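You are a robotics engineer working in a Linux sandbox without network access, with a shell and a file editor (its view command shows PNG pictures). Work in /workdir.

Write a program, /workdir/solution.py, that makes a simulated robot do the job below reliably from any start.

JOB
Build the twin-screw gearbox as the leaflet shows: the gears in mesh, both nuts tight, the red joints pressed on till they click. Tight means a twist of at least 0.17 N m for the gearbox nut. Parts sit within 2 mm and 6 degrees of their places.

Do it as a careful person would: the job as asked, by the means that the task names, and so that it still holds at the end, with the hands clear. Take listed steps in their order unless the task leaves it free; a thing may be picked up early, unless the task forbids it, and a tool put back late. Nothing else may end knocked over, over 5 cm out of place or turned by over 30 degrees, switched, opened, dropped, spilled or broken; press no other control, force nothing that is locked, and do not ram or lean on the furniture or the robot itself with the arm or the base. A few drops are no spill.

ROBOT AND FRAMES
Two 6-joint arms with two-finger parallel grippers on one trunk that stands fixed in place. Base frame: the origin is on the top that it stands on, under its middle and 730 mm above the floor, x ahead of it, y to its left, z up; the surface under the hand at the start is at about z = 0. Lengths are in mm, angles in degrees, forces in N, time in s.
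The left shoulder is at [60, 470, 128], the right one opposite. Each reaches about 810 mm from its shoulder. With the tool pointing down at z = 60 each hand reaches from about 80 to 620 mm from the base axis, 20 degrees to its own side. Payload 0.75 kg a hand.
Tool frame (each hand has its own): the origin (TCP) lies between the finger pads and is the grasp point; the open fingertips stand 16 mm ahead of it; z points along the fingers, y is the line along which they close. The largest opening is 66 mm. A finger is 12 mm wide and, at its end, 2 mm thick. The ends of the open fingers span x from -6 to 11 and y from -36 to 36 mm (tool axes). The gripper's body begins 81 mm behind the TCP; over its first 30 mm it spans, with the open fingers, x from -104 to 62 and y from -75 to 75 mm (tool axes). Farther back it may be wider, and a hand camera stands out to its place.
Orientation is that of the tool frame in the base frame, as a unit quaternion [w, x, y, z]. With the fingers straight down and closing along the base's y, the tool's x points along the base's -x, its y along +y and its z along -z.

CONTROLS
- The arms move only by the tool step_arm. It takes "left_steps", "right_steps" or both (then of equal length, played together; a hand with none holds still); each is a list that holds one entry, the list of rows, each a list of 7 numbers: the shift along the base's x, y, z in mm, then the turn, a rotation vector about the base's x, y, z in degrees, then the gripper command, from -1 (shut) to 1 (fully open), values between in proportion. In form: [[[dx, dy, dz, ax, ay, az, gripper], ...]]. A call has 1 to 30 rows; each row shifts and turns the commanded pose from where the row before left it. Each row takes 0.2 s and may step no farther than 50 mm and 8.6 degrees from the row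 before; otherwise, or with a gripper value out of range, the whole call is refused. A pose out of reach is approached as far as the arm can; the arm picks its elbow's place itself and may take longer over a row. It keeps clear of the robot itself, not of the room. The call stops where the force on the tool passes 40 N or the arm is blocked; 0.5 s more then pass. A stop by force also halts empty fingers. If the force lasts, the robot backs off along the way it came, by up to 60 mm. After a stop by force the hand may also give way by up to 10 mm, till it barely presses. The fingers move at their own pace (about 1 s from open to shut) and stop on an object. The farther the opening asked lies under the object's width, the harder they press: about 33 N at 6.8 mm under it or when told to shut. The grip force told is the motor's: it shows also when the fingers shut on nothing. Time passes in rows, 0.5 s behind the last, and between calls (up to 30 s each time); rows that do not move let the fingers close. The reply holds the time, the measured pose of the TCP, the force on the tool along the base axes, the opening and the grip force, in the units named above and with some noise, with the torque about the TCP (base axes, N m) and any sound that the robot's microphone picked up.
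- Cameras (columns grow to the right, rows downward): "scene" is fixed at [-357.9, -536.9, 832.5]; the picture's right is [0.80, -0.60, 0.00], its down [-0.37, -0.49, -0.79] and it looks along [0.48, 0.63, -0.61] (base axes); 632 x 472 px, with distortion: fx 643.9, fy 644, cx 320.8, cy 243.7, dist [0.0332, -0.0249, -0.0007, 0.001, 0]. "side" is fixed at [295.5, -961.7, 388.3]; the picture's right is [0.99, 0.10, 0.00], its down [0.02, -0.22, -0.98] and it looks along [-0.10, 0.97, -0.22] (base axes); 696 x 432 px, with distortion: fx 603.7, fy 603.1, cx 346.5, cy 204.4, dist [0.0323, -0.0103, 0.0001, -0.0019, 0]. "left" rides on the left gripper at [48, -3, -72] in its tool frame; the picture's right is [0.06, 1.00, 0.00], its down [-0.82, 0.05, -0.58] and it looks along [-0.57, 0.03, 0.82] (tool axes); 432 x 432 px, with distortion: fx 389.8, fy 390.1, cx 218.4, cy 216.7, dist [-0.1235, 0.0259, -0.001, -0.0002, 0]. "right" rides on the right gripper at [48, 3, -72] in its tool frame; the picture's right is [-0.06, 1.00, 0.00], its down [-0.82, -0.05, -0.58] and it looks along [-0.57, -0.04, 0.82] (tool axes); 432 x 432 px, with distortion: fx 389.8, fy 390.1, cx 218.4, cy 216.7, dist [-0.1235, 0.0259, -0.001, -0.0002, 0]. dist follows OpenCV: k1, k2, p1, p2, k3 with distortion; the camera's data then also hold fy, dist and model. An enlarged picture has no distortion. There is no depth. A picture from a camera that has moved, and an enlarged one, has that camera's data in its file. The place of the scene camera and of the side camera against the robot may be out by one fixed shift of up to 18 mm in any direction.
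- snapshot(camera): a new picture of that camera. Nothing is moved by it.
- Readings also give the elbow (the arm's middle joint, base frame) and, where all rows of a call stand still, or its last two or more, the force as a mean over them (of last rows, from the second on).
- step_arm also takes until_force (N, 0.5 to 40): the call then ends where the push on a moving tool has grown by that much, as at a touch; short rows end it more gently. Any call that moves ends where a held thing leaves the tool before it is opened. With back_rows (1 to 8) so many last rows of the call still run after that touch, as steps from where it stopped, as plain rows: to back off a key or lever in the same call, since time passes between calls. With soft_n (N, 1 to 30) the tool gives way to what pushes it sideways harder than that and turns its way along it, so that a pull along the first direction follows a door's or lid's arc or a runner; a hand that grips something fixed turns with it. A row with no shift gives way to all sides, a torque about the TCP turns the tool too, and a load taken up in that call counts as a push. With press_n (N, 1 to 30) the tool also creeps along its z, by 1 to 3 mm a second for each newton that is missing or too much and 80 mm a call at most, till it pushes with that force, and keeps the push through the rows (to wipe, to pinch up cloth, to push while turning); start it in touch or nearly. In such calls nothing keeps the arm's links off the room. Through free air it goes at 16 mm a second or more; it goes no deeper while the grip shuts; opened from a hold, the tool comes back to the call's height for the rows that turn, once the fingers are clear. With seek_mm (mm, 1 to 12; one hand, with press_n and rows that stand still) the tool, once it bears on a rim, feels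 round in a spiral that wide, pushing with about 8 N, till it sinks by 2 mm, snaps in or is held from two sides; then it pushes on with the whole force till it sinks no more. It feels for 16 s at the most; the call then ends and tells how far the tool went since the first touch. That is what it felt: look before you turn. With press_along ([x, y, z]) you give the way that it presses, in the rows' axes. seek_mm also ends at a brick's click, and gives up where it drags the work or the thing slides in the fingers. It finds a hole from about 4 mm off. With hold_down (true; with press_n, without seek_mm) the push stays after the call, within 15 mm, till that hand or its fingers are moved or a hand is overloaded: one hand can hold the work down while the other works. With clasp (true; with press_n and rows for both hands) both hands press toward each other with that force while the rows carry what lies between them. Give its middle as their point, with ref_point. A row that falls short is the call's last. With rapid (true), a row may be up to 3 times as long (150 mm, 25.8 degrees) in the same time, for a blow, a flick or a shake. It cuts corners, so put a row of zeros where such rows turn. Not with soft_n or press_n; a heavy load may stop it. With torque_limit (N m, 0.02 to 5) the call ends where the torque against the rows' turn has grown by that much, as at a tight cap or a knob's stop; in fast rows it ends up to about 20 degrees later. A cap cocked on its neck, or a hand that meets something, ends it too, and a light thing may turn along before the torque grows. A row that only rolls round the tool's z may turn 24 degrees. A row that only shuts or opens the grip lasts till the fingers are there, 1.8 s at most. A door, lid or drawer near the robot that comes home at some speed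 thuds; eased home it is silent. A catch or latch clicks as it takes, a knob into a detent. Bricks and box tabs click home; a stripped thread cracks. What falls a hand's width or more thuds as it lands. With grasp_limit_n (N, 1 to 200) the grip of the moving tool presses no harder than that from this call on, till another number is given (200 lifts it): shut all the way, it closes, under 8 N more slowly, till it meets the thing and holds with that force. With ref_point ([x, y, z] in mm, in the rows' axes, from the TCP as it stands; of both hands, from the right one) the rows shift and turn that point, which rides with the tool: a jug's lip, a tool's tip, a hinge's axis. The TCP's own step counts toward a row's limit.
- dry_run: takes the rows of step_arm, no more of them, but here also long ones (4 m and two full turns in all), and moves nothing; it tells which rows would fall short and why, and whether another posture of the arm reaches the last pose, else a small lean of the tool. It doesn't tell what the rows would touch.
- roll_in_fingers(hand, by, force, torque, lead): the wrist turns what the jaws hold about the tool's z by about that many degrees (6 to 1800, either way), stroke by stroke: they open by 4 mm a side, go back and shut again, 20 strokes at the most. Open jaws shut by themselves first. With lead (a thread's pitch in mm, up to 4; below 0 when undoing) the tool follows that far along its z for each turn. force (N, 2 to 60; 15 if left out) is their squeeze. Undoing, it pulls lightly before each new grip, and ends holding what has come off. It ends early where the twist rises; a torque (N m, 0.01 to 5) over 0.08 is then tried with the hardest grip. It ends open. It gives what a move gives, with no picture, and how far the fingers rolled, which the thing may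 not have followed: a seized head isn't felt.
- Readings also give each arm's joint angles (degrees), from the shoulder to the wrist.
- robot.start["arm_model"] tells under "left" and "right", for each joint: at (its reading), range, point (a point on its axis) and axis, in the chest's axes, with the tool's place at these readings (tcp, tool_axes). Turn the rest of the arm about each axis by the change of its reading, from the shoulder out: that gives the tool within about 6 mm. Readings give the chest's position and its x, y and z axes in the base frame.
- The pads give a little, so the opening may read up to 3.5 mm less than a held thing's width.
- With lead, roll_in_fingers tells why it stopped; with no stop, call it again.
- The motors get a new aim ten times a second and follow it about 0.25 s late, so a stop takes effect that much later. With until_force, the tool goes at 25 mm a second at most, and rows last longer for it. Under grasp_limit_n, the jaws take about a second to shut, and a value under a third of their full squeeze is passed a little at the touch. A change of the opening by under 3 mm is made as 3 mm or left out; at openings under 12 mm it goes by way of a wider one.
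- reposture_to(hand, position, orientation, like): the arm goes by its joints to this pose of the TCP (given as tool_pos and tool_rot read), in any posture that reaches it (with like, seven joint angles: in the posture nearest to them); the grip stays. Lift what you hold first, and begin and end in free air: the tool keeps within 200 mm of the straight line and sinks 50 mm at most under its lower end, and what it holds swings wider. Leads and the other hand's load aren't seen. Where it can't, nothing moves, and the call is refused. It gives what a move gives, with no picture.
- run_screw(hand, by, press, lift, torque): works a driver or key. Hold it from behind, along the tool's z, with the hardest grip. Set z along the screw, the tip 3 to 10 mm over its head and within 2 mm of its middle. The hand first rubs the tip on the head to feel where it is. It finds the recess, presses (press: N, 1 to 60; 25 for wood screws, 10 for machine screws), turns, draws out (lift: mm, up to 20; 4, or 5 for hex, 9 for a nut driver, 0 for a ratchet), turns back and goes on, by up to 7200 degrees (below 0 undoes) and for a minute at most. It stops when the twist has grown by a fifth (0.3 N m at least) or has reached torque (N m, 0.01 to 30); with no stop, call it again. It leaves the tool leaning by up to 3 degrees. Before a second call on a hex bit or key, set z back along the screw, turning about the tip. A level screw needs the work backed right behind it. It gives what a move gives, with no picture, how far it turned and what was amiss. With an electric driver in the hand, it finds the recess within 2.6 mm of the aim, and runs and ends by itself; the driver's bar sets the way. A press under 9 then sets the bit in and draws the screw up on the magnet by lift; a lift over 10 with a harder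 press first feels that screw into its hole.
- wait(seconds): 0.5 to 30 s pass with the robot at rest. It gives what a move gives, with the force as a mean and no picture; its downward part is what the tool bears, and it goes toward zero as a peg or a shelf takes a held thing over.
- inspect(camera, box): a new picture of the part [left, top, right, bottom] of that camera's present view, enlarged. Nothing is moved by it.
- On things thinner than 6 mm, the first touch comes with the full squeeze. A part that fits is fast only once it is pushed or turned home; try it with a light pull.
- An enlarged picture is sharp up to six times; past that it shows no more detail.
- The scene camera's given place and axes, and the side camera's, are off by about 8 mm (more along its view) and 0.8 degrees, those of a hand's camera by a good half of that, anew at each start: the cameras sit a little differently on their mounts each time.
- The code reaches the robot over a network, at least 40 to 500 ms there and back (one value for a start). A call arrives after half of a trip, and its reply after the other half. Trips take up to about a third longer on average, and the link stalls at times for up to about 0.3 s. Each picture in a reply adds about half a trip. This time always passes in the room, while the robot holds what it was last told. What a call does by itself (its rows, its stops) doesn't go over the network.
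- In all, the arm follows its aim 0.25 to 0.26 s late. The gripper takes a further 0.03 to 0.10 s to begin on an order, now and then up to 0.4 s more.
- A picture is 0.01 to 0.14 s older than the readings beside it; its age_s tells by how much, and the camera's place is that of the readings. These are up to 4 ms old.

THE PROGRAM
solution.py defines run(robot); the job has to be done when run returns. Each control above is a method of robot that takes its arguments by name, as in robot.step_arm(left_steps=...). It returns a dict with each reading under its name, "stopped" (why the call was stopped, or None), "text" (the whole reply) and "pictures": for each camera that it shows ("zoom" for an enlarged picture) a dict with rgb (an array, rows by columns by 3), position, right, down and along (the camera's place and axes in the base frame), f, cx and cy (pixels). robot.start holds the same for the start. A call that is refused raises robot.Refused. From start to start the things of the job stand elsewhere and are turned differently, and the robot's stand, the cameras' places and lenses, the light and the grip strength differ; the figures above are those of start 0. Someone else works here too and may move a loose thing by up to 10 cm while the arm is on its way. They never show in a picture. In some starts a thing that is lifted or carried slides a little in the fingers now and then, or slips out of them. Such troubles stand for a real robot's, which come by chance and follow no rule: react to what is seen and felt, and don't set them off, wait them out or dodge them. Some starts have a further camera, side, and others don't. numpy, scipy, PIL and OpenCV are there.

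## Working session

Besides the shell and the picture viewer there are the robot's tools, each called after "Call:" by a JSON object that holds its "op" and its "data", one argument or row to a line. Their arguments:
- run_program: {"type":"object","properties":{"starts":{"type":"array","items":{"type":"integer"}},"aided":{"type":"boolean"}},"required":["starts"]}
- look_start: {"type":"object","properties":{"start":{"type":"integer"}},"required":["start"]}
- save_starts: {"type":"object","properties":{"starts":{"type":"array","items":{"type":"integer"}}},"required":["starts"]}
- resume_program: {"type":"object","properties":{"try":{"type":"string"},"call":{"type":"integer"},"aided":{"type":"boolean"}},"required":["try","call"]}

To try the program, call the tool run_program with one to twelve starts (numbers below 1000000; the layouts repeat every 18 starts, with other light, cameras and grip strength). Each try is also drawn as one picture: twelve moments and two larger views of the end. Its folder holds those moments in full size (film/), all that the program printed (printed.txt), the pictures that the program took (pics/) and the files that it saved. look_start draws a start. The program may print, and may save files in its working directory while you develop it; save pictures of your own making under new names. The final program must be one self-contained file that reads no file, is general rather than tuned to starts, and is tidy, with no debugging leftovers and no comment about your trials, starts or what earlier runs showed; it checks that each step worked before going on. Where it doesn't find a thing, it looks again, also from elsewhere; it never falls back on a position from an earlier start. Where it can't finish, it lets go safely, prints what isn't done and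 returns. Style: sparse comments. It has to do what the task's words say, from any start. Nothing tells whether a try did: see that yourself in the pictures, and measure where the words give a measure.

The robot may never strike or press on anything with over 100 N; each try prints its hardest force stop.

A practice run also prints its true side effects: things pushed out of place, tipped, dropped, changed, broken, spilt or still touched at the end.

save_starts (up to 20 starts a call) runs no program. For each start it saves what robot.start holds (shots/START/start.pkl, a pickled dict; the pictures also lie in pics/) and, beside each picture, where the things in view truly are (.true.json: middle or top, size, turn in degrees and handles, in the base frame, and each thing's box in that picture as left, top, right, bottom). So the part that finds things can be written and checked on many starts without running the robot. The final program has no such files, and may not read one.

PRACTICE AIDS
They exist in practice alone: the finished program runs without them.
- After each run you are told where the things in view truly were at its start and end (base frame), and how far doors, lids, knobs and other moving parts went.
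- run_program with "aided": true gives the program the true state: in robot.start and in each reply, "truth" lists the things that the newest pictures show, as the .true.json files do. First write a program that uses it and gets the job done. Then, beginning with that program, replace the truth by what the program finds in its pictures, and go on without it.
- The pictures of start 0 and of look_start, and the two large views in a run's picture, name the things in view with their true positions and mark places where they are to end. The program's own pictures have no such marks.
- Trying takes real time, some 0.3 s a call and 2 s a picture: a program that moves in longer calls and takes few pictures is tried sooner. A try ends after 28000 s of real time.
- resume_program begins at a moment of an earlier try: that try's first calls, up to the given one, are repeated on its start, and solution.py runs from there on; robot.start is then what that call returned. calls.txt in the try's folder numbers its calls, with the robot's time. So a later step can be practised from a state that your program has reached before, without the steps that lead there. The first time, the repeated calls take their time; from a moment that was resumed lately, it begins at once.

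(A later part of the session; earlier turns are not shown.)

Call:
{"op": "run_program", "data": {
  "starts": [24,27,30,33,35,25,18,19,20,21,22,23]
}}

```text
start 24: the program ran to its end; ended at 1700 s after 722 calls; force stops 0; side effects: none; picture: runs/028_start24/film.png
truly, at the start (base frame, mm): bronze bush middle [266.0, 21.0, 8.0], turned -7.0 degrees; bronze bush middle [430.0, 175.0, 8.0], turned 118.0 degrees; bronze bush middle [346.0, -122.0, 8.0], turned -77.0 degrees; bronze bush middle [312.0, -87.0, 8.0], turned -3.0 degrees; large gear middle [369.0, 379.0, 27.0], turned 111.0 degrees; small gear middle [262.0, 151.0, 6.0], turned 71.0 degrees; spacer sleeve middle [211.0, 148.0, 14.0], turned -178.0 degrees; large gear middle [89.0, 247.0, 32.0], turned 3.0 degrees; small gear middle [432.0, 216.0, 6.0], turned 103.0 degrees; spacer sleeve middle [457.0, 269.0, 14.0], turned -111.0 degrees; bearing bar middle [459.0, 48.0, 17.0], turned -83.0 degrees; gearbox nut middle [271.0, -159.0, 7.0], turned 12.0 degrees; drive joint middle [479.0, -130.0, 8.0], turned 27.0 degrees; gearbox nut middle [231.0, 203.0, 7.0], turned 37.0 degrees; drive joint middle [198.0, 44.0, 8.0], turned 56.0 degrees; pump nut middle [320.0, -255.0, 96.0], turned -90.0 degrees
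truly, at the end (base frame, mm): bronze bush middle [340.0, 102.0, 75.0], turned -101.0 degrees; bronze bush middle [340.0, 18.0, 75.0], turned -124.0 degrees; bronze bush middle [341.0, 102.0, 110.0], turned 163.0 degrees; bronze bush middle [340.0, 18.0, 110.0], turned 56.0 degrees; large gear middle [340.0, 18.0, 100.0], turned 128.0 degrees; small gear middle [340.0, 50.0, 88.0], turned -52.0 degrees; spacer sleeve middle [340.0, -24.0, 88.0], turned -58.0 degrees; large gear middle [340.0, 102.0, 100.0], turned -45.0 degrees; small gear middle [340.0, 70.0, 88.0], turned 89.0 degrees; spacer sleeve middle [340.0, 144.0, 88.0], turned 98.0 degrees; bearing bar middle [340.0, 60.0, 106.0], turned -90.0 degrees; gearbox nut middle [340.0, -24.0, 116.0], turned -64.0 degrees; drive joint middle [340.0, 102.0, 135.0], turned -123.0 degrees; gearbox nut middle [340.0, 144.0, 116.0], turned -13.0 degrees; drive joint middle [340.0, 18.0, 135.0], turned 116.0 degrees; pump nut middle [320.0, -345.0, 96.0], turned -90.0 degrees
calls 722 clock 1699.7 cpu 97

start 27: the program ran to its end; ended at 1473 s after 733 calls; force stops 0; side effects: none; picture: runs/028_start27/film.png
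truly, at the start (base frame, mm): bronze bush middle [466.0, 225.0, 8.0], turned -170.0 degrees; bronze bush middle [389.0, -106.0, 8.0], turned 33.0 degrees; bronze bush middle [187.0, 293.0, 8.0], turned 3.0 degrees; bronze bush middle [166.0, 95.0, 8.0], turned -20.0 degrees; large gear middle [353.0, 438.0, 32.0], turned 104.0 degrees; small gear middle [413.0, 232.0, 6.0], turned -46.0 degrees; spacer sleeve middle [222.0, 240.0, 14.0], turned 121.0 degrees; large gear middle [238.0, 160.0, 32.0], turned -108.0 degrees; small gear middle [150.0, 333.0, 6.0], turned -144.0 degrees; spacer sleeve middle [471.0, 354.0, 14.0], turned -98.0 degrees; bearing bar middle [472.0, 76.0, 17.0], turned -82.0 degrees; gearbox nut middle [424.0, -205.0, 7.0], turned -148.0 degrees; drive joint middle [404.0, 56.0, 8.0], turned 13.0 degrees; gearbox nut middle [395.0, 122.0, 7.0], turned -178.0 degrees; drive joint middle [255.0, -163.0, 8.0], turned 125.0 degrees; pump nut middle [320.0, -345.0, 96.0], turned -90.0 degrees
truly, at the end (base frame, mm): bronze bush middle [340.0, 18.0, 110.0], turned -123.0 degrees; bronze bush middle [340.0, 103.0, 110.0], turned -12.0 degrees; bronze bush middle [340.0, 18.0, 75.0], turned 34.0 degrees; bronze bush middle [340.0, 102.0, 75.0], turned -34.0 degrees; large gear middle [340.0, 102.0, 100.0], turned -32.0 degrees; small gear middle [340.0, 70.0, 88.0], turned -64.0 degrees; spacer sleeve middle [340.0, -24.0, 88.0], turned 137.0 degrees; large gear middle [340.0, 18.0, 100.0], turned 40.0 degrees; small gear middle [340.0, 50.0, 88.0], turned -27.0 degrees; spacer sleeve middle [340.0, 144.0, 88.0], turned 98.0 degrees; bearing bar middle [340.0, 61.0, 106.0], turned -90.0 degrees; gearbox nut middle [340.0, -24.0, 116.0],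 turned -84.0 degrees; drive joint middle [340.0, 18.0, 135.0], turned -128.0 degrees; gearbox nut middle [340.0, 144.0, 116.0], turned -96.0 degrees; drive joint middle [340.0, 103.0, 136.0], turned -124.0 degrees; pump nut middle [320.0, -345.0, 96.0], turned -90.0 degrees
calls 733 clock 1473.3 cpu 93

start 30: the program ran to its end; ended at 1566 s after 748 calls; force stops 0; side effects: none; picture: runs/028_start30/film.png
truly, at the start (base frame, mm): bronze bush middle [167.0, 292.0, 8.0], turned 69.0 degrees; bronze bush middle [430.0, 324.0, 8.0], turned -122.0 degrees; bronze bush middle [243.0, 171.0, 8.0], turned 167.0 degrees; bronze bush middle [480.0, 9.0, 8.0], turned -106.0 degrees; large gear middle [64.0, 156.0, 32.0], turned -63.0 degrees; small gear middle [508.0, 413.0, 6.0], turned 160.0 degrees; spacer sleeve middle [149.0, 101.0, 14.0], turned 101.0 degrees; large gear middle [352.0, -103.0, 32.0], turned 67.0 degrees; small gear middle [406.0, 231.0, 6.0], turned 24.0 degrees; spacer sleeve middle [272.0, 77.0, 14.0], turned 108.0 degrees; bearing bar middle [434.0, 84.0, 17.0], turned -88.0 degrees; gearbox nut middle [156.0, -79.0, 7.0], turned 67.0 degrees; drive joint middle [445.0, -77.0, 8.0], turned -119.0 degrees; gearbox nut middle [452.0, -141.0, 7.0], turned 68.0 degrees; drive joint middle [183.0, 143.0, 8.0], turned 13.0 degrees; pump nut middle [320.0, -255.0, 96.0], turned -90.0 degrees
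truly, at the end (base frame, mm): bronze bush middle [340.0, 18.0, 75.0], turned 70.0 degrees; bronze bush middle [340.0, 102.0, 75.0], turned 135.0 degrees; bronze bush middle [340.0, 19.0, 110.0], turned -132.0 degrees; bronze bush middle [340.0, 102.0, 110.0], turned -180.0 degrees; large gear middle [340.0, 19.0, 100.0], turned -8.0 degrees; small gear middle [340.0, 70.0, 88.0], turned 146.0 degrees; spacer sleeve middle [340.0, 144.0, 88.0], turned -5.0 degrees; large gear middle [340.0, 102.0, 100.0], turned -102.0 degrees; small gear middle [340.0, 50.0, 88.0], turned 146.0 degrees; spacer sleeve middle [340.0, -24.0, 88.0], turned 170.0 degrees; bearing bar middle [341.0, 61.0, 106.0], turned -90.0 degrees; gearbox nut middle [340.0, -24.0, 116.0], turned 107.0 degrees; drive joint middle [341.0, 102.0, 135.0], turned -91.0 degrees; gearbox nut middle [340.0, 144.0, 116.0], turned 151.0 degrees; drive joint middle [340.0, 19.0, 135.0], turned -141.0 degrees; pump nut middle [320.0, -345.0, 96.0], turned -90.0 degrees
Trying again: the bush is not where it was.
calls 748 clock 1565.9 cpu 96

start 33: the program ran to its end; ended at 1535 s after 705 calls; force stops 0; side effects: none; picture: runs/028_start33/film.png
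truly, at the start (base frame, mm): bronze bush middle [453.0, 270.0, 8.0], turned -17.0 degrees; bronze bush middle [422.0, 16.0, 8.0], turned 136.0 degrees; bronze bush middle [163.0, 27.0, 8.0], turned 30.0 degrees; bronze bush middle [398.0, 198.0, 8.0], turned -28.0 degrees; large gear middle [393.0, 92.0, 32.0], turned 15.0 degrees; small gear middle [94.0, 139.0, 6.0], turned 16.0 degrees; spacer sleeve middle [120.0, 304.0, 14.0], turned -54.0 degrees; large gear middle [174.0, 384.0, 32.0], turned 130.0 degrees; small gear middle [456.0, 325.0, 6.0], turned -23.0 degrees; spacer sleeve middle [516.0, 291.0, 14.0], turned 130.0 degrees; bearing bar middle [489.0, 138.0, 17.0], turned -100.0 degrees; gearbox nut middle [220.0, 37.0, 7.0], turned 52.0 degrees; drive joint middle [224.0, -49.0, 8.0], turned 97.0 degrees; gearbox nut middle [473.0, -43.0, 7.0], turned -50.0 degrees; drive joint middle [110.0, 40.0, 8.0], turned -86.0 degrees; pump nut middle [320.0, -345.0, 96.0], turned -90.0 degrees
truly, at the end (base frame, mm): bronze bush middle [340.0, 102.0, 75.0], turned -33.0 degrees; bronze bush middle [340.0, 102.0, 110.0], turned 12.0 degrees; bronze bush middle [340.0, 18.0, 110.0], turned 150.0 degrees; bronze bush middle [340.0, 18.0, 75.0], turned -31.0 degrees; large gear middle [340.0, 102.0, 100.0], turned 84.0 degrees; small gear middle [340.0, 50.0, 88.0], turned 126.0 degrees; spacer sleeve middle [341.0, -24.0, 88.0], turned 51.0 degrees; large gear middle [340.0, 18.0, 100.0], turned -154.0 degrees; small gear middle [340.0, 70.0, 88.0], turned -167.0 degrees; spacer sleeve middle [340.0, 144.0, 88.0], turned -36.0 degrees; bearing bar middle [340.0, 61.0, 106.0], turned -90.0 degrees; gearbox nut middle [340.0, 144.0, 116.0], turned 20.0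 degrees; drive joint middle [340.0, 102.0, 136.0], turned -111.0 degrees; gearbox nut middle [340.0, -24.0, 116.0], turned -51.0 degrees; drive joint middle [340.0, 18.0, 135.0], turned -128.0 degrees; pump nut middle [320.0, -345.0, 96.0], turned -90.0 degrees
Trying again: the left arm was stopped: it meets something.
calls 705 clock 1534.8 cpu 89

start 35: the program ran to its end; ended at 1640 s after 766 calls; force stops 0; side effects: none; picture: runs/028_start35/film.png
truly, at the start (base frame, mm): bronze bush middle [262.0, 169.0, 8.0], turned -53.0 degrees; bronze bush middle [139.0, 86.0, 8.0], turned -59.0 degrees; bronze bush middle [528.0, -56.0, 8.0], turned 69.0 degrees; bronze bush middle [253.0, 68.0, 8.0], turned -41.0 degrees; large gear middle [262.0, 239.0, 32.0], turned -59.0 degrees; small gear middle [146.0, 34.0, 6.0], turned 8.0 degrees; spacer sleeve middle [194.0, 323.0, 14.0], turned -94.0 degrees; large gear middle [508.0, 397.0, 32.0], turned -126.0 degrees; small gear middle [204.0, 60.0, 6.0], turned -89.0 degrees; spacer sleeve middle [487.0, -52.0, 14.0], turned -27.0 degrees; bearing bar middle [460.0, 90.0, 17.0], turned -90.0 degrees; gearbox nut middle [459.0, -209.0, 7.0], turned -156.0 degrees; drive joint middle [324.0, -115.0, 8.0], turned -168.0 degrees; gearbox nut middle [400.0, 145.0, 7.0], turned 78.0 degrees; drive joint middle [337.0, -66.0, 7.0], turned -74.0 degrees; pump nut middle [320.0, -255.0, 96.0], turned -90.0 degrees
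truly, at the end (base frame, mm): bronze bush middle [340.0, 18.0, 75.0], turned 146.0 degrees; bronze bush middle [340.0, 19.0, 110.0], turned 0.0 degrees; bronze bush middle [340.0, 103.0, 110.0], turned -34.0 degrees; bronze bush middle [340.0, 102.0, 75.0], turned -101.0 degrees; large gear middle [340.0, 18.0, 100.0], turned -66.0 degrees; small gear middle [340.0, 71.0, 88.0], turned 62.0 degrees; spacer sleeve middle [340.0, 144.0, 88.0], turned -49.0 degrees; large gear middle [340.0, 103.0, 100.0], turned -107.0 degrees; small gear middle [340.0, 50.0, 88.0], turned 56.0 degrees; spacer sleeve middle [340.0, -24.0, 88.0], turned 17.0 degrees; bearing bar middle [340.0, 61.0, 106.0], turned 90.0 degrees; gearbox nut middle [340.0, -24.0, 116.0], turned -158.0 degrees; drive joint middle [339.0, 103.0, 135.0], turned -79.0 degrees; gearbox nut middle [340.0, 144.0, 116.0], turned 155.0 degrees; drive joint middle [340.0, 19.0, 135.0], turned 90.0 degrees; pump nut middle [320.0, -345.0, 96.0], turned -90.0 degrees
Trying again: the left arm was stopped: stopped in row 6 (left hand): the held thing left the tool; the commanded pose is now the measured one.
calls 766 clock 1640.2 cpu 99

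start 25: the program ran to its end; ended at 1746 s after 836 calls; force stops 0; side effects: none; picture: runs/028_start25/film.png
truly, at the start (base frame, mm): bronze bush middle [450.0, -72.0, 8.0], turned -165.0 degrees; bronze bush middle [400.0, 243.0, 8.0], turned 70.0 degrees; bronze bush middle [248.0, 56.0, 8.0], turned -107.0 degrees; bronze bush middle [201.0, 31.0, 8.0], turned 89.0 degrees; large gear middle [489.0, 213.0, 32.0], turned 76.0 degrees; small gear middle [337.0, 412.0, 6.0], turned 179.0 degrees; spacer sleeve middle [506.0, 330.0, 14.0], turned 155.0 degrees; large gear middle [408.0, 303.0, 32.0], turned 71.0 degrees; small gear middle [258.0, 157.0, 6.0], turned 105.0 degrees; spacer sleeve middle [429.0, 368.0, 14.0], turned 155.0 degrees; bearing bar middle [465.0, 54.0, 17.0], turned -91.0 degrees; gearbox nut middle [138.0, 53.0, 7.0], turned 83.0 degrees; drive joint middle [225.0, 230.0, 8.0], turned 126.0 degrees; gearbox nut middle [405.0, 36.0, 7.0], turned 117.0 degrees; drive joint middle [486.0, -134.0, 8.0], turned 65.0 degrees; pump nut middle [320.0, -345.0, 96.0], turned -90.0 degrees
truly, at the end (base frame, mm): bronze bush middle [341.0, 102.0, 110.0], turned -103.0 degrees; bronze bush middle [340.0, 18.0, 75.0], turned -146.0 degrees; bronze bush middle [340.0, 102.0, 75.0], turned -140.0 degrees; bronze bush middle [340.0, 18.0, 110.0], turned 179.0 degrees; large gear middle [340.0, 102.0, 100.0], turned 43.0 degrees; small gear middle [340.0, 70.0, 88.0], turned 14.0 degrees; spacer sleeve middle [340.0, -24.0, 88.0], turned 65.0 degrees; large gear middle [340.0, 18.0, 100.0], turned 78.0 degrees; small gear middle [340.0, 50.0, 88.0], turned -27.0 degrees; spacer sleeve middle [340.0, 144.0,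 88.0], turned 20.0 degrees; bearing bar middle [340.0, 59.0, 106.0], turned -90.0 degrees; gearbox nut middle [340.0, 144.0, 116.0], turned -36.0 degrees; drive joint middle [340.0, 18.0, 136.0], turned -137.0 degrees; gearbox nut middle [340.0, -24.0, 116.0], turned -158.0 degrees; drive joint middle [340.0, 102.0, 135.0], turned -108.0 degrees; pump nut middle [320.0, -345.0, 96.0], turned -90.0 degrees
Trying again: the left arm was stopped: it meets something.
Trying again: no bush was found.
calls 836 clock 1745.8 cpu 109

start 18: the program ran to its end; ended at 1423 s after 678 calls; force stops 0; side effects: none; picture: runs/028_start18/film.png
truly, at the start (base frame, mm): bronze bush middle [151.0, 178.0, 8.0], turned -98.0 degrees; bronze bush middle [178.0, 369.0, 8.0], turned -99.0 degrees; bronze bush middle [403.0, -59.0, 8.0], turned 109.0 degrees; bronze bush middle [341.0, 140.0, 8.0], turned 62.0 degrees; large gear middle [7.0, 318.0, 32.0], turned 69.0 degrees; small gear middle [224.0, 231.0, 6.0], turned 165.0 degrees; spacer sleeve middle [70.0, 117.0, 14.0], turned -158.0 degrees; large gear middle [396.0, 375.0, 32.0], turned -164.0 degrees; small gear middle [174.0, 299.0, 6.0], turned -115.0 degrees; spacer sleeve middle [367.0, 233.0, 14.0], turned -91.0 degrees; bearing bar middle [434.0, 206.0, 17.0], turned -99.0 degrees; gearbox nut middle [191.0, 6.0, 7.0], turned -36.0 degrees; drive joint middle [211.0, 142.0, 8.0], turned -110.0 degrees; gearbox nut middle [381.0, 62.0, 7.0], turned -121.0 degrees; drive joint middle [151.0, -124.0, 8.0], turned -24.0 degrees; gear holder middle [290.0, 335.0, 10.0], turned -90.0 degrees
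truly, at the end (base frame, mm): bronze bush middle [290.0, 152.0, 75.0], turned -101.0 degrees; bronze bush middle [290.0, 68.0, 75.0], turned -39.0 degrees; bronze bush middle [290.0, 153.0, 110.0], turned -27.0 degrees; bronze bush middle [290.0, 68.0, 110.0], turned -131.0 degrees; large gear middle [290.0, 152.0, 100.0], turned 97.0 degrees; small gear middle [290.0, 100.0, 88.0], turned 51.0 degrees; spacer sleeve middle [290.0, 194.0, 88.0], turned -99.0 degrees; large gear middle [290.0, 68.0, 100.0], turned 154.0 degrees; small gear middle [290.0, 120.0, 88.0], turned -91.0 degrees; spacer sleeve middle [290.0, 26.0, 88.0], turned 58.0 degrees; bearing bar middle [290.0, 111.0, 106.0], turned -90.0 degrees; gearbox nut middle [290.0, 194.0, 116.0], turned -25.0 degrees; drive joint middle [290.0, 68.0, 135.0], turned -164.0 degrees; gearbox nut middle [290.0, 26.0, 116.0], turned -160.0 degrees; drive joint middle [290.0, 152.0, 135.0], turned -31.0 degrees; pump nut middle [270.0, -295.0, 96.0], turned -90.0 degrees
calls 678 clock 1422.8 cpu 82

start 19: the program ran to its end; ended at 1534 s after 708 calls; force stops 0; side effects: none; picture: runs/028_start19/film.png
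truly, at the start (base frame, mm): bronze bush middle [265.0, -80.0, 8.0], turned 167.0 degrees; bronze bush middle [249.0, -139.0, 8.0], turned 26.0 degrees; bronze bush middle [24.0, 254.0, 8.0], turned -171.0 degrees; bronze bush middle [221.0, -2.0, 8.0], turned -154.0 degrees; large gear middle [341.0, 453.0, 32.0], turned -178.0 degrees; small gear middle [371.0, 37.0, 6.0], turned -50.0 degrees; spacer sleeve middle [435.0, 454.0, 14.0], turned 56.0 degrees; large gear middle [396.0, 312.0, 32.0], turned 149.0 degrees; small gear middle [194.0, 456.0, 6.0], turned -70.0 degrees; spacer sleeve middle [360.0, 185.0, 14.0], turned -112.0 degrees; bearing bar middle [424.0, 156.0, 17.0], turned -84.0 degrees; gearbox nut middle [200.0, 218.0, 7.0], turned 161.0 degrees; drive joint middle [433.0, -41.0, 8.0], turned -109.0 degrees; gearbox nut middle [380.0, -34.0, 7.0], turned -172.0 degrees; drive joint middle [176.0, -6.0, 8.0], turned 141.0 degrees; pump nut middle [270.0, -205.0, 96.0], turned -90.0 degrees
truly, at the end (base frame, mm): bronze bush middle [291.0, 68.0, 110.0], turned -103.0 degrees; bronze bush middle [290.0, 152.0, 110.0], turned 11.0 degrees; bronze bush middle [290.0, 68.0, 75.0], turned -64.0 degrees; bronze bush middle [290.0, 152.0, 75.0], turned -63.0 degrees; large gear middle [290.0, 152.0, 100.0], turned 174.0 degrees; small gear middle [290.0, 120.0, 88.0], turned -169.0 degrees; spacer sleeve middle [290.0, 194.0, 88.0], turned 57.0 degrees; large gear middle [290.0, 68.0, 100.0], turned -26.0 degrees; small gear middle [290.0, 100.0, 88.0], turned 1.0 degrees; spacer sleeve middle [290.0, 27.0, 88.0], turned -7.0 degrees; bearing bar middle [290.0, 110.0, 106.0], turned -90.0 degrees; gearbox nut middle [290.0, 26.0, 116.0],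 turned 141.0 degrees; drive joint middle [290.0, 152.0, 135.0], turned -76.0 degrees; gearbox nut middle [290.0, 194.0, 116.0], turned 126.0 degrees; drive joint middle [291.0, 68.0, 135.0], turned -163.0 degrees; pump nut middle [270.0, -295.0, 96.0], turned -90.0 degrees
Trying again: the sleeve is not where it was.
calls 708 clock 1534.0 cpu 85

start 20: the program ran to its end; ended at 1478 s after 710 calls; force stops 0; side effects: none; picture: runs/028_start20/film.png
truly, at the start (base frame, mm): bronze bush middle [246.0, -27.0, 8.0], turned 112.0 degrees; bronze bush middle [129.0, 310.0, 8.0], turned 51.0 degrees; bronze bush middle [173.0, -132.0, 8.0], turned 120.0 degrees; bronze bush middle [294.0, -100.0, 8.0], turned 151.0 degrees; large gear middle [291.0, 185.0, 32.0], turned -138.0 degrees; small gear middle [83.0, 176.0, 6.0], turned 57.0 degrees; spacer sleeve middle [352.0, 325.0, 14.0], turned -152.0 degrees; large gear middle [169.0, 25.0, 32.0], turned -22.0 degrees; small gear middle [135.0, 207.0, 6.0], turned 104.0 degrees; spacer sleeve middle [393.0, 346.0, 14.0], turned -111.0 degrees; bearing bar middle [394.0, 127.0, 17.0], turned -84.0 degrees; gearbox nut middle [327.0, -27.0, 7.0], turned 169.0 degrees; drive joint middle [170.0, -66.0, 8.0], turned 19.0 degrees; gearbox nut middle [119.0, -57.0, 7.0], turned -112.0 degrees; drive joint middle [314.0, 291.0, 8.0], turned -85.0 degrees; pump nut middle [220.0, -205.0, 96.0], turned -90.0 degrees
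truly, at the end (base frame, mm): bronze bush middle [240.0, 152.0, 75.0], turned 82.0 degrees; bronze bush middle [240.0, 68.0, 75.0], turned -172.0 degrees; bronze bush middle [240.0, 152.0, 110.0], turned 0.0 degrees; bronze bush middle [240.0, 68.0, 110.0], turned -76.0 degrees; large gear middle [240.0, 152.0, 100.0], turned -57.0 degrees; small gear middle [240.0, 120.0, 88.0], turned 115.0 degrees; spacer sleeve middle [240.0, 26.0, 88.0], turned -61.0 degrees; large gear middle [240.0, 68.0, 100.0], turned 116.0 degrees; small gear middle [240.0, 100.0, 88.0], turned 3.0 degrees; spacer sleeve middle [240.0, 194.0, 88.0], turned -79.0 degrees; bearing bar middle [240.0, 110.0, 106.0], turned -90.0 degrees; gearbox nut middle [240.0, 194.0, 116.0], turned 26.0 degrees; drive joint middle [241.0, 152.0, 135.0], turned 161.0 degrees; gearbox nut middle [240.0, 26.0, 116.0], turned 71.0 degrees; drive joint middle [240.0, 68.0, 135.0], turned 89.0 degrees; pump nut middle [220.0, -295.0, 96.0], turned -90.0 degrees
Trying again: the nut is not where it was.
calls 710 clock 1477.4 cpu 91

start 21: the program ran to its end; ended at 1659 s after 703 calls; force stops 0; side effects: none; picture: runs/028_start21/film.png
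truly, at the start (base frame, mm): bronze bush middle [141.0, 60.0, 8.0], turned 99.0 degrees; bronze bush middle [412.0, 190.0, 8.0], turned 151.0 degrees; bronze bush middle [336.0, -175.0, 8.0], turned -101.0 degrees; bronze bush middle [379.0, -142.0, 8.0], turned -10.0 degrees; large gear middle [202.0, 412.0, 32.0], turned 20.0 degrees; small gear middle [88.0, 160.0, 6.0], turned 120.0 degrees; spacer sleeve middle [306.0, 109.0, 14.0], turned -43.0 degrees; large gear middle [344.0, 282.0, 32.0], turned 73.0 degrees; spacer sleeve middle [298.0, 11.0, 14.0], turned 7.0 degrees; bearing bar middle [375.0, 39.0, 17.0], turned -93.0 degrees; gearbox nut middle [177.0, -79.0, 7.0], turned -139.0 degrees; drive joint middle [96.0, -2.0, 8.0], turned 50.0 degrees; gearbox nut middle [177.0, -188.0, 7.0], turned 77.0 degrees; drive joint middle [234.0, -66.0, 7.0], turned -133.0 degrees; pump nut middle [220.0, -255.0, 96.0], turned -90.0 degrees; bar rest middle [376.0, 59.0, 7.0], turned -93.0 degrees
truly, at the end (base frame, mm): bronze bush middle [240.0, 102.0, 75.0], turned 64.0 degrees; bronze bush middle [240.0, 18.0, 75.0], turned -58.0 degrees; bronze bush middle [240.0, 102.0, 110.0], turned 77.0 degrees; bronze bush middle [240.0, 18.0, 110.0], turned 57.0 degrees; large gear middle [240.0, 102.0, 100.0], turned -58.0 degrees; small gear middle [240.0, 70.0, 88.0], turned -142.0 degrees; spacer sleeve middle [240.0, -24.0, 88.0], turned -28.0 degrees; large gear middle [240.0, 18.0, 100.0], turned 77.0 degrees; small gear middle [240.0, 50.0, 88.0], turned -180.0 degrees; spacer sleeve middle [240.0, 144.0, 88.0], turned -99.0 degrees; bearing bar middle [240.0, 60.0, 106.0], turned -90.0 degrees; gearbox nut middle [240.0, -24.0, 116.0], turned -60.0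 degrees; drive joint middle [240.0, 18.0, 135.0], turned 89.0 degrees; gearbox nut middle [240.0, 144.0, 116.0], turned 122.0 degrees; drive joint middle [240.0, 102.0, 135.0], turned 140.0 degrees; pump nut middle [220.0, -345.0, 96.0], turned -90.0 degrees
calls 703 clock 1658.5 cpu 103

start 22: the program ran to its end; ended at 487 s after 175 calls; force stops 0; side effects: none; picture: runs/028_start22/film.png
truly, at the start (base frame, mm): bronze bush middle [208.0, 46.0, 8.0], turned -175.0 degrees; bronze bush middle [425.0, -39.0, 8.0], turned 142.0 degrees; bronze bush middle [466.0, -80.0, 8.0], turned -163.0 degrees; bronze bush middle [410.0, 130.0, 8.0], turned 33.0 degrees; large gear middle [522.0, 373.0, 32.0], turned -153.0 degrees; small gear middle [187.0, 170.0, 6.0], turned -147.0 degrees; spacer sleeve middle [207.0, 113.0, 14.0], turned -50.0 degrees; large gear middle [259.0, 312.0, 32.0], turned -177.0 degrees; small gear middle [278.0, 80.0, 6.0], turned 15.0 degrees; spacer sleeve middle [425.0, 15.0, 14.0], turned 123.0 degrees; bearing bar middle [465.0, 88.0, 17.0], turned -90.0 degrees; gearbox nut middle [320.0, -119.0, 7.0], turned -103.0 degrees; drive joint middle [118.0, -4.0, 8.0], turned -53.0 degrees; gearbox nut middle [252.0, -12.0, 7.0], turned 24.0 degrees; drive joint middle [177.0, 2.0, 8.0], turned 5.0 degrees; pump nut middle [320.0, -255.0, 96.0], turned -90.0 degrees
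truly, at the end (base frame, mm): bronze bush middle [340.0, 102.0, 75.0], turned 169.0 degrees; bronze bush middle [425.0, -39.0, 8.0], turned 142.0 degrees; bronze bush middle [466.0, -80.0, 8.0], turned -163.0 degrees; bronze bush middle [340.0, 18.0, 75.0], turned 59.0 degrees; large gear middle [607.0, 387.0, 27.0], turned -149.0 degrees; small gear middle [187.0, 170.0, 6.0], turned -147.0 degrees; spacer sleeve middle [207.0, 113.0, 14.0], turned -50.0 degrees; large gear middle [340.0, 18.0, 100.0], turned -142.0 degrees; small gear middle [278.0, 80.0, 6.0], turned 15.0 degrees; spacer sleeve middle [425.0, 15.0, 14.0], turned 123.0 degrees; bearing bar middle [465.0, 88.0, 17.0], turned -90.0 degrees; gearbox nut middle [320.0, -119.0, 7.0], turned -103.0 degrees; drive joint middle [118.0, -4.0, 8.0], turned -53.0 degrees; gearbox nut middle [252.0, -12.0, 7.0], turned 24.0 degrees; drive joint middle [177.0, 2.0, 8.0], turned 5.0 degrees; pump nut middle [320.0, -345.0, 96.0], turned -90.0 degrees
Trying again: the large gear cannot be grasped.
Trying again: the large gear cannot be grasped.
Trying again: the large gear cannot be grasped.
Trying again: the large gear cannot be grasped.
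Trying again: the large gear cannot be grasped.
Trying again: the large gear cannot be grasped.
Trying again: the large gear cannot be grasped.
Given up: the large gear cannot be grasped. Not done: large gear, small gear, small gear, sleeve, sleeve, bar, nut, nut, bush, bush, joint, joint.
calls 175 clock 487.0 cpu 169

start 23: the program ran to its end; ended at 1476 s after 730 calls; force stops 0; side effects: none; picture: runs/028_start23/film.png
truly, at the start (base frame, mm): bronze bush middle [267.0, 154.0, 8.0], turned -108.0 degrees; bronze bush middle [401.0, 207.0, 8.0], turned 173.0 degrees; bronze bush middle [321.0, -184.0, 8.0], turned -14.0 degrees; bronze bush middle [421.0, 4.0, 8.0], turned -21.0 degrees; large gear middle [317.0, 431.0, 32.0], turned -134.0 degrees; small gear middle [253.0, 15.0, 6.0], turned 66.0 degrees; spacer sleeve middle [221.0, 182.0, 14.0], turned 15.0 degrees; large gear middle [114.0, 346.0, 32.0], turned -60.0 degrees; small gear middle [217.0, 250.0, 6.0], turned -127.0 degrees; spacer sleeve middle [547.0, 375.0, 14.0], turned -70.0 degrees; bearing bar middle [461.0, 143.0, 17.0], turned -84.0 degrees; gearbox nut middle [222.0, -130.0, 7.0], turned -135.0 degrees; drive joint middle [199.0, -82.0, 8.0], turned 139.0 degrees; gearbox nut middle [434.0, -59.0, 7.0], turned -177.0 degrees; drive joint middle [274.0, 109.0, 8.0], turned -124.0 degrees; gear holder middle [340.0, 285.0, 10.0], turned -90.0 degrees
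truly, at the end (base frame, mm): bronze bush middle [340.0, 18.0, 75.0], turned -34.0 degrees; bronze bush middle [340.0, 102.0, 75.0], turned -171.0 degrees; bronze bush middle [340.0, 103.0, 110.0], turned -38.0 degrees; bronze bush middle [340.0, 18.0, 110.0], turned -111.0 degrees; large gear middle [340.0, 103.0, 100.0], turned -114.0 degrees; small gear middle [340.0, 71.0, 88.0], turned 121.0 degrees; spacer sleeve middle [341.0, -24.0, 88.0], turned 151.0 degrees; large gear middle [340.0, 18.0, 100.0], turned 80.0 degrees; small gear middle [340.0, 50.0, 88.0], turned -160.0 degrees; spacer sleeve middle [340.0, 144.0, 88.0], turned -39.0 degrees; bearing bar middle [340.0, 61.0, 106.0], turned -90.0 degrees; gearbox nut middle [340.0, -24.0, 116.0], turned 130.0 degrees; drive joint middle [340.0, 103.0, 135.0], turned -106.0 degrees; gearbox nut middle [340.0, 144.0, 116.0], turned -122.0 degrees; drive joint middle [340.0, 18.0, 135.0], turned 165.0 degrees; pump nut middle [320.0, -345.0, 96.0], turned -90.0 degrees
calls 730 clock 1475.5 cpu 94
```

```bash
cd /workdir; grep -n -v "^\[[0-9]*\]   " runs/028_start22/say.txt | head -60; echo; grep -B14 -A14 FAILED runs/028_start33/say.txt; echo; grep -B10 -A10 FAILED runs/028_start25/say.txt
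```

```text
1:[54] bush [399.87 121.26   0.  ] [-0. -0.  1.] left direct 0.29 0.0 lean 0.0 [45.69 32.1  78.85 -3.51 67.93 60.36]
2:[56]  pick 0.8 [ 0.64  0.3   0.52 -0.08  0.37 -0.  ]
3:[58]  at [-0.18 -0.01  0.28 -0.21 -0.2  -0.04]
4:[61]  hold [-0.31  0.26  0.26 -0.54  0.17 -0.04] 15.2
5:[61]  insert 0.39 [ 59.85  37.82  55.81  -3.76  84.75 103.67]
18:[78] bush [196.26  40.88   0.  ] [ 0. -0.  1.] left direct 0.0 0.0 lean 0.0 [72.78 26.06 89.44 -3.71 63.5  -2.45]
19:[80]  pick 0.75 [ 0.19  0.02  0.24  0.2  -0.4   0.  ]
20:[82]  at [ 0.19 -0.15  0.43 -0.17 -0.06  0.15]
21:[85]  hold [-1.38  0.16 -1.   -0.31 -0.16  0.13] 15.6
22:[85]  insert 5.5 [ 54.93  23.57  79.96  -3.58  75.65 -36.06]
35:[101] large gear [251.88 305.92   0.  ] [-0. -0.  1.] left direct 0.22 0.0 lean 0.0 [ 40.35 -12.99 130.89  -3.52  60.84  55.15]
36:[103]  pick 0.77 [-0.27 -0.1   0.28  0.05  0.34 -0.01]
37:[107]  at [ 0.94  0.    1.53 -0.38 -0.38  0.1 ]
38:[110]  hold [ 1.8  -0.18  2.21  0.29  0.73  0.44] 4.8
39:[110]  insert 0.37 [ 59.85  38.87  45.53  -4.08  94.97 110.49]
52:[134] FAILED the large gear cannot be grasped
53:[140] FAILED the large gear cannot be grasped
54:[146] FAILED the large gear cannot be grasped
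55:[152] FAILED the large gear cannot be grasped
56:[157] FAILED the large gear cannot be grasped
57:[163] FAILED the large gear cannot be grasped
58:[168] FAILED the large gear cannot be grasped

[491]   grip [ 0.27 -0.15 -0.03 -0.18 -0.03 -0.01] 23.0 32.2
[493]   rolled 1.8 154.68 [0.55 0.07 2.21] [ 1.1 -1.8 -3.7] 0.06 23.0
[500]   grip [-0.08  0.51 -1.74  0.27  0.18 -0.11] 22.9 32.9
[502]   rolled 0.94 154.44 [-0.15  0.54 -0.6 ] [-3.2  3.4  0.2] 0.08 23.0
[510]   grip [ 0.64 -0.31  0.33 -0.   -0.18  0.15] 23.0 32.9
[511]   rolled 0.6 -33.44 [-0.73  0.26  1.24] [-2.7  2.9  0. ] 0.06 23.0
[512]   rolled 0.38 44.51 [0.23 1.31 0.89] [-4.4  3.4  0. ] 0.09 23.0
[513]   rolled 0.17 122.27 [1.07 0.6  0.81] [0.1 0.6 0. ] 0.04 23.0
[514]   rolled 0.08 154.75 [1.01 0.1  0.78] [-0.3  0.8 -0.1] 0.06 23.0
[523]   grip [ 0.61 -0.47 -0.83 -0.16 -0.19  0.09] 23.4 33.3
[524]    ! step_arm stopped in row 11 (left hand): the torque grew by the amount asked; the commanded pose is now the measured one {}
[524]   rolled 0.0 -126.83 [ 0.18 -0.46 -0.82] [0.5 0.4 0.4] -0.13 23.4
[530]   grip [-0.22  1.31 -1.35  0.27  0.18  0.25] 23.0 33.2
[531]   cinch 0.27 False 44.0 0.1 [ 2.77  6.01 -1.14] [ 5.9 -5.7  0.1] 22.9
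[537] FAILED the left arm was stopped: it meets something
[543]   base 0.58 1034 [-0.13 -0.12 -0.47 -0.01 -0.16 -0.04]
[543]   measured 6.1 0.77 [ 0.08  0.01  0.61  0.14  0.05 -0.47]
[546]   base 0.59 1015 [-0.2  -0.31  0.32  0.41 -0.26 -0.  ]
[546]   measured 6.1 0.76 [ 0.11  0.04 -0.23 -0.15  0.06 -0.49]
[550]   grip [-0.05  0.83 -0.74 -0.   -0.2  -0.01] 23.4 33.1
[551]    ! step_arm stopped in row 5 (left hand): the torque grew by the amount asked; the commanded pose is now the measured one {}
[551]   rolled -0.76 -146.52 [ 0.09  1.39 -1.35] [-0.5 -1.1 -1.7] -0.05 23.0
[557]   grip [ 0.65 -0.04 -0.43 -0.15 -0.38  0.23] 23.4 33.4
[558]    ! step_arm stopped in row 14 (left hand): the torque grew by the amount asked; the commanded pose is now the measured one {}
[558]   cinch 0.27 True 33.49 -0.1 [ 1.14  2.92 -0.14] [ 0.4 -1.7 -0.5] 23.2
[563]   grip [ 0.37  0.3  -0.36 -0.1  -0.13 -0.06] 23.4 33.4
[564]    ! step_arm stopped in row 15 (left hand): the torque grew by the amount asked; the commanded pose is now the measured one {}
[564]   cinch 0.27 True 37.39 -0.08 [ 1.09  2.87 -0.77] [ 0.4  1.3 -0.3] 23.4
[568]   base 0.8 209 [ 0.08 -0.08  0.19 -0.02  0.15  0.05]

[524]   grip [-0.25  0.05 -1.82 -0.02  0.15  0.32] 22.9 32.6
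[525]   rolled 0.6 -31.13 [ 0.1   0.11 -1.15] [ 7.4 -8.4  0.5] 0.04 23.1
[526]   rolled 0.38 46.83 [ 0.19 -0.06 -1.22] [ 1.2 -1.9 -1.3] 0.07 23.1
[527]   rolled 0.17 124.46 [-0.04 -0.15 -1.32] [ 2.7 -4.3 -1.7] 0.04 23.1
[528]   rolled 0.08 154.77 [-0.11 -0.2  -1.33] [ 0.3 -1.1 -1.9] 0.07 23.1
[536]   grip [-0.65  0.53 -0.52  0.18  0.05  0.11] 23.1 32.5
[537]    ! step_arm stopped in row 11 (left hand): the torque grew by the amount asked; the commanded pose is now the measured one {}
[537]   rolled 0.01 -127.61 [-0.3  -0.03 -0.39] [-0.5  1.3 -1.3] -0.13 23.1
[542]   grip [-0.55  0.33 -1.31  0.01  0.01 -0.38] 23.3 33.1
[543]   cinch 0.27 False 43.6 0.09 [ 3.28  5.81 -1.23] [ 2.3 -0.2 -0.6] 22.9
[548] FAILED the left arm was stopped: it meets something
[554]   base 0.67 930 [ 0.65 -0.3   0.17  0.08  0.16 -0.09]
[554]   measured 6.1 0.81 [-0.41  0.05  0.33  0.26 -0.2   5.31]
[557]   base 0.63 848 [ 0.49 -0.21  0.07  0.07  0.18 -0.1 ]
[557]   measured 6.1 0.82 [-0.46  0.05  0.37  0.21 -0.17  5.34]
[561]   grip [-0.64 -0.17 -0.33 -0.01  0.07  0.13] 23.3 32.5
[562]    ! step_arm stopped in row 5 (left hand): the torque grew by the amount asked; the commanded pose is now the measured one {}
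[562]   rolled -0.17 -143.77 [-0.79 -0.17 -0.4 ] [-1.1  1.2 -0.6] -0.05 23.1
[567]   grip [-0.37 -0.48 -0.09 -0.18  0.03  0.04] 23.3 33.5
[568]   cinch 0.27 False 43.48 0.23 [1.39 3.46 0.19] [ 1.5 -0.1 -2.1] 23.3
[573]   grip [-0.6   0.42 -2.36  0.03 -0.08  0.04] 23.3 33.2
--
[600]   line [ 0.17 -0.09  1.98  0.21  0.06 -0.26]
[601]   gate 29 [ 0.43  0.27 25.04 -0.05  0.07  0.  ] [  9.2 -15.2   3.3]
[602]   gate 7 [-0.23 -0.51  3.03 -0.52  0.    0.33] [  8.7 -15.4   1.5]
[603]   seat [ 0.56 -0.97  2.96 -0.73 -0.1   0.08] [-4.8  7.2  0.2] 15.8
[604]   seat 4 [ 0.07 -0.23  0.02 -0.43  0.04 -0.05] [ 2.  -3.6  5.9] 15.8
[605]   hold [-0.18 -0.13  0.01  0.37 -0.75  0.  ]
[605]   base 0.55 283 [ 0.32 -0.44  0.26  0.08  0.31  0.11]
[605]   seen [ 0.02  0.09 -0.14 -0.21 -1.02 -0.06]
[609]   base 0.67 316 [ 0.24  0.03 -0.36  0.04  0.03 -0.1 ]
[609]   measured 0 0.76 [-0.23 -0.04  0.38  0.37 -0.67 -0.  ]
[660] FAILED no bush was found
[680] bush [449.96 -76.61   0.  ] [ 0. -0.  1.] right MOVE 7.63 0.0 lean 0.0 [ 45.44  47.95  49.74   0.79  83.42 -93.26]
[682]  pick 0.8 [ 0.1  -0.12  0.01 -0.13 -0.22  0.  ]
[684]  at [ 0.1   0.2  -0.14 -0.05  0.2   0.13]
[687]  hold [ 1.19 -0.03 -1.19  0.48  0.35  0.28] 15.6
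[687]  put down at [210. -30.   0.] [0. 0. 1.] 1.68
[691]  down [-1.3   0.87  0.51  0.31  0.09  0.03] [ 0.8  0.8 10.6]
[698] bush [208.77 -28.9    0.  ] [-0. -0.  1.] left direct 0.0 0.0 lean 0.0 [ 74.58  37.94  68.36  -3.82  74.96 -87.68]
[700]  pick 0.78 [-0.29 -0.24  0.26 -0.03  0.03  0.  ]
[702]  at [ 0.11  0.34 -0.54 -0.3   0.02  0.14]
[705]  hold [-0.03  0.13 -0.67  0.08  0.05  0.03] 15.6
```

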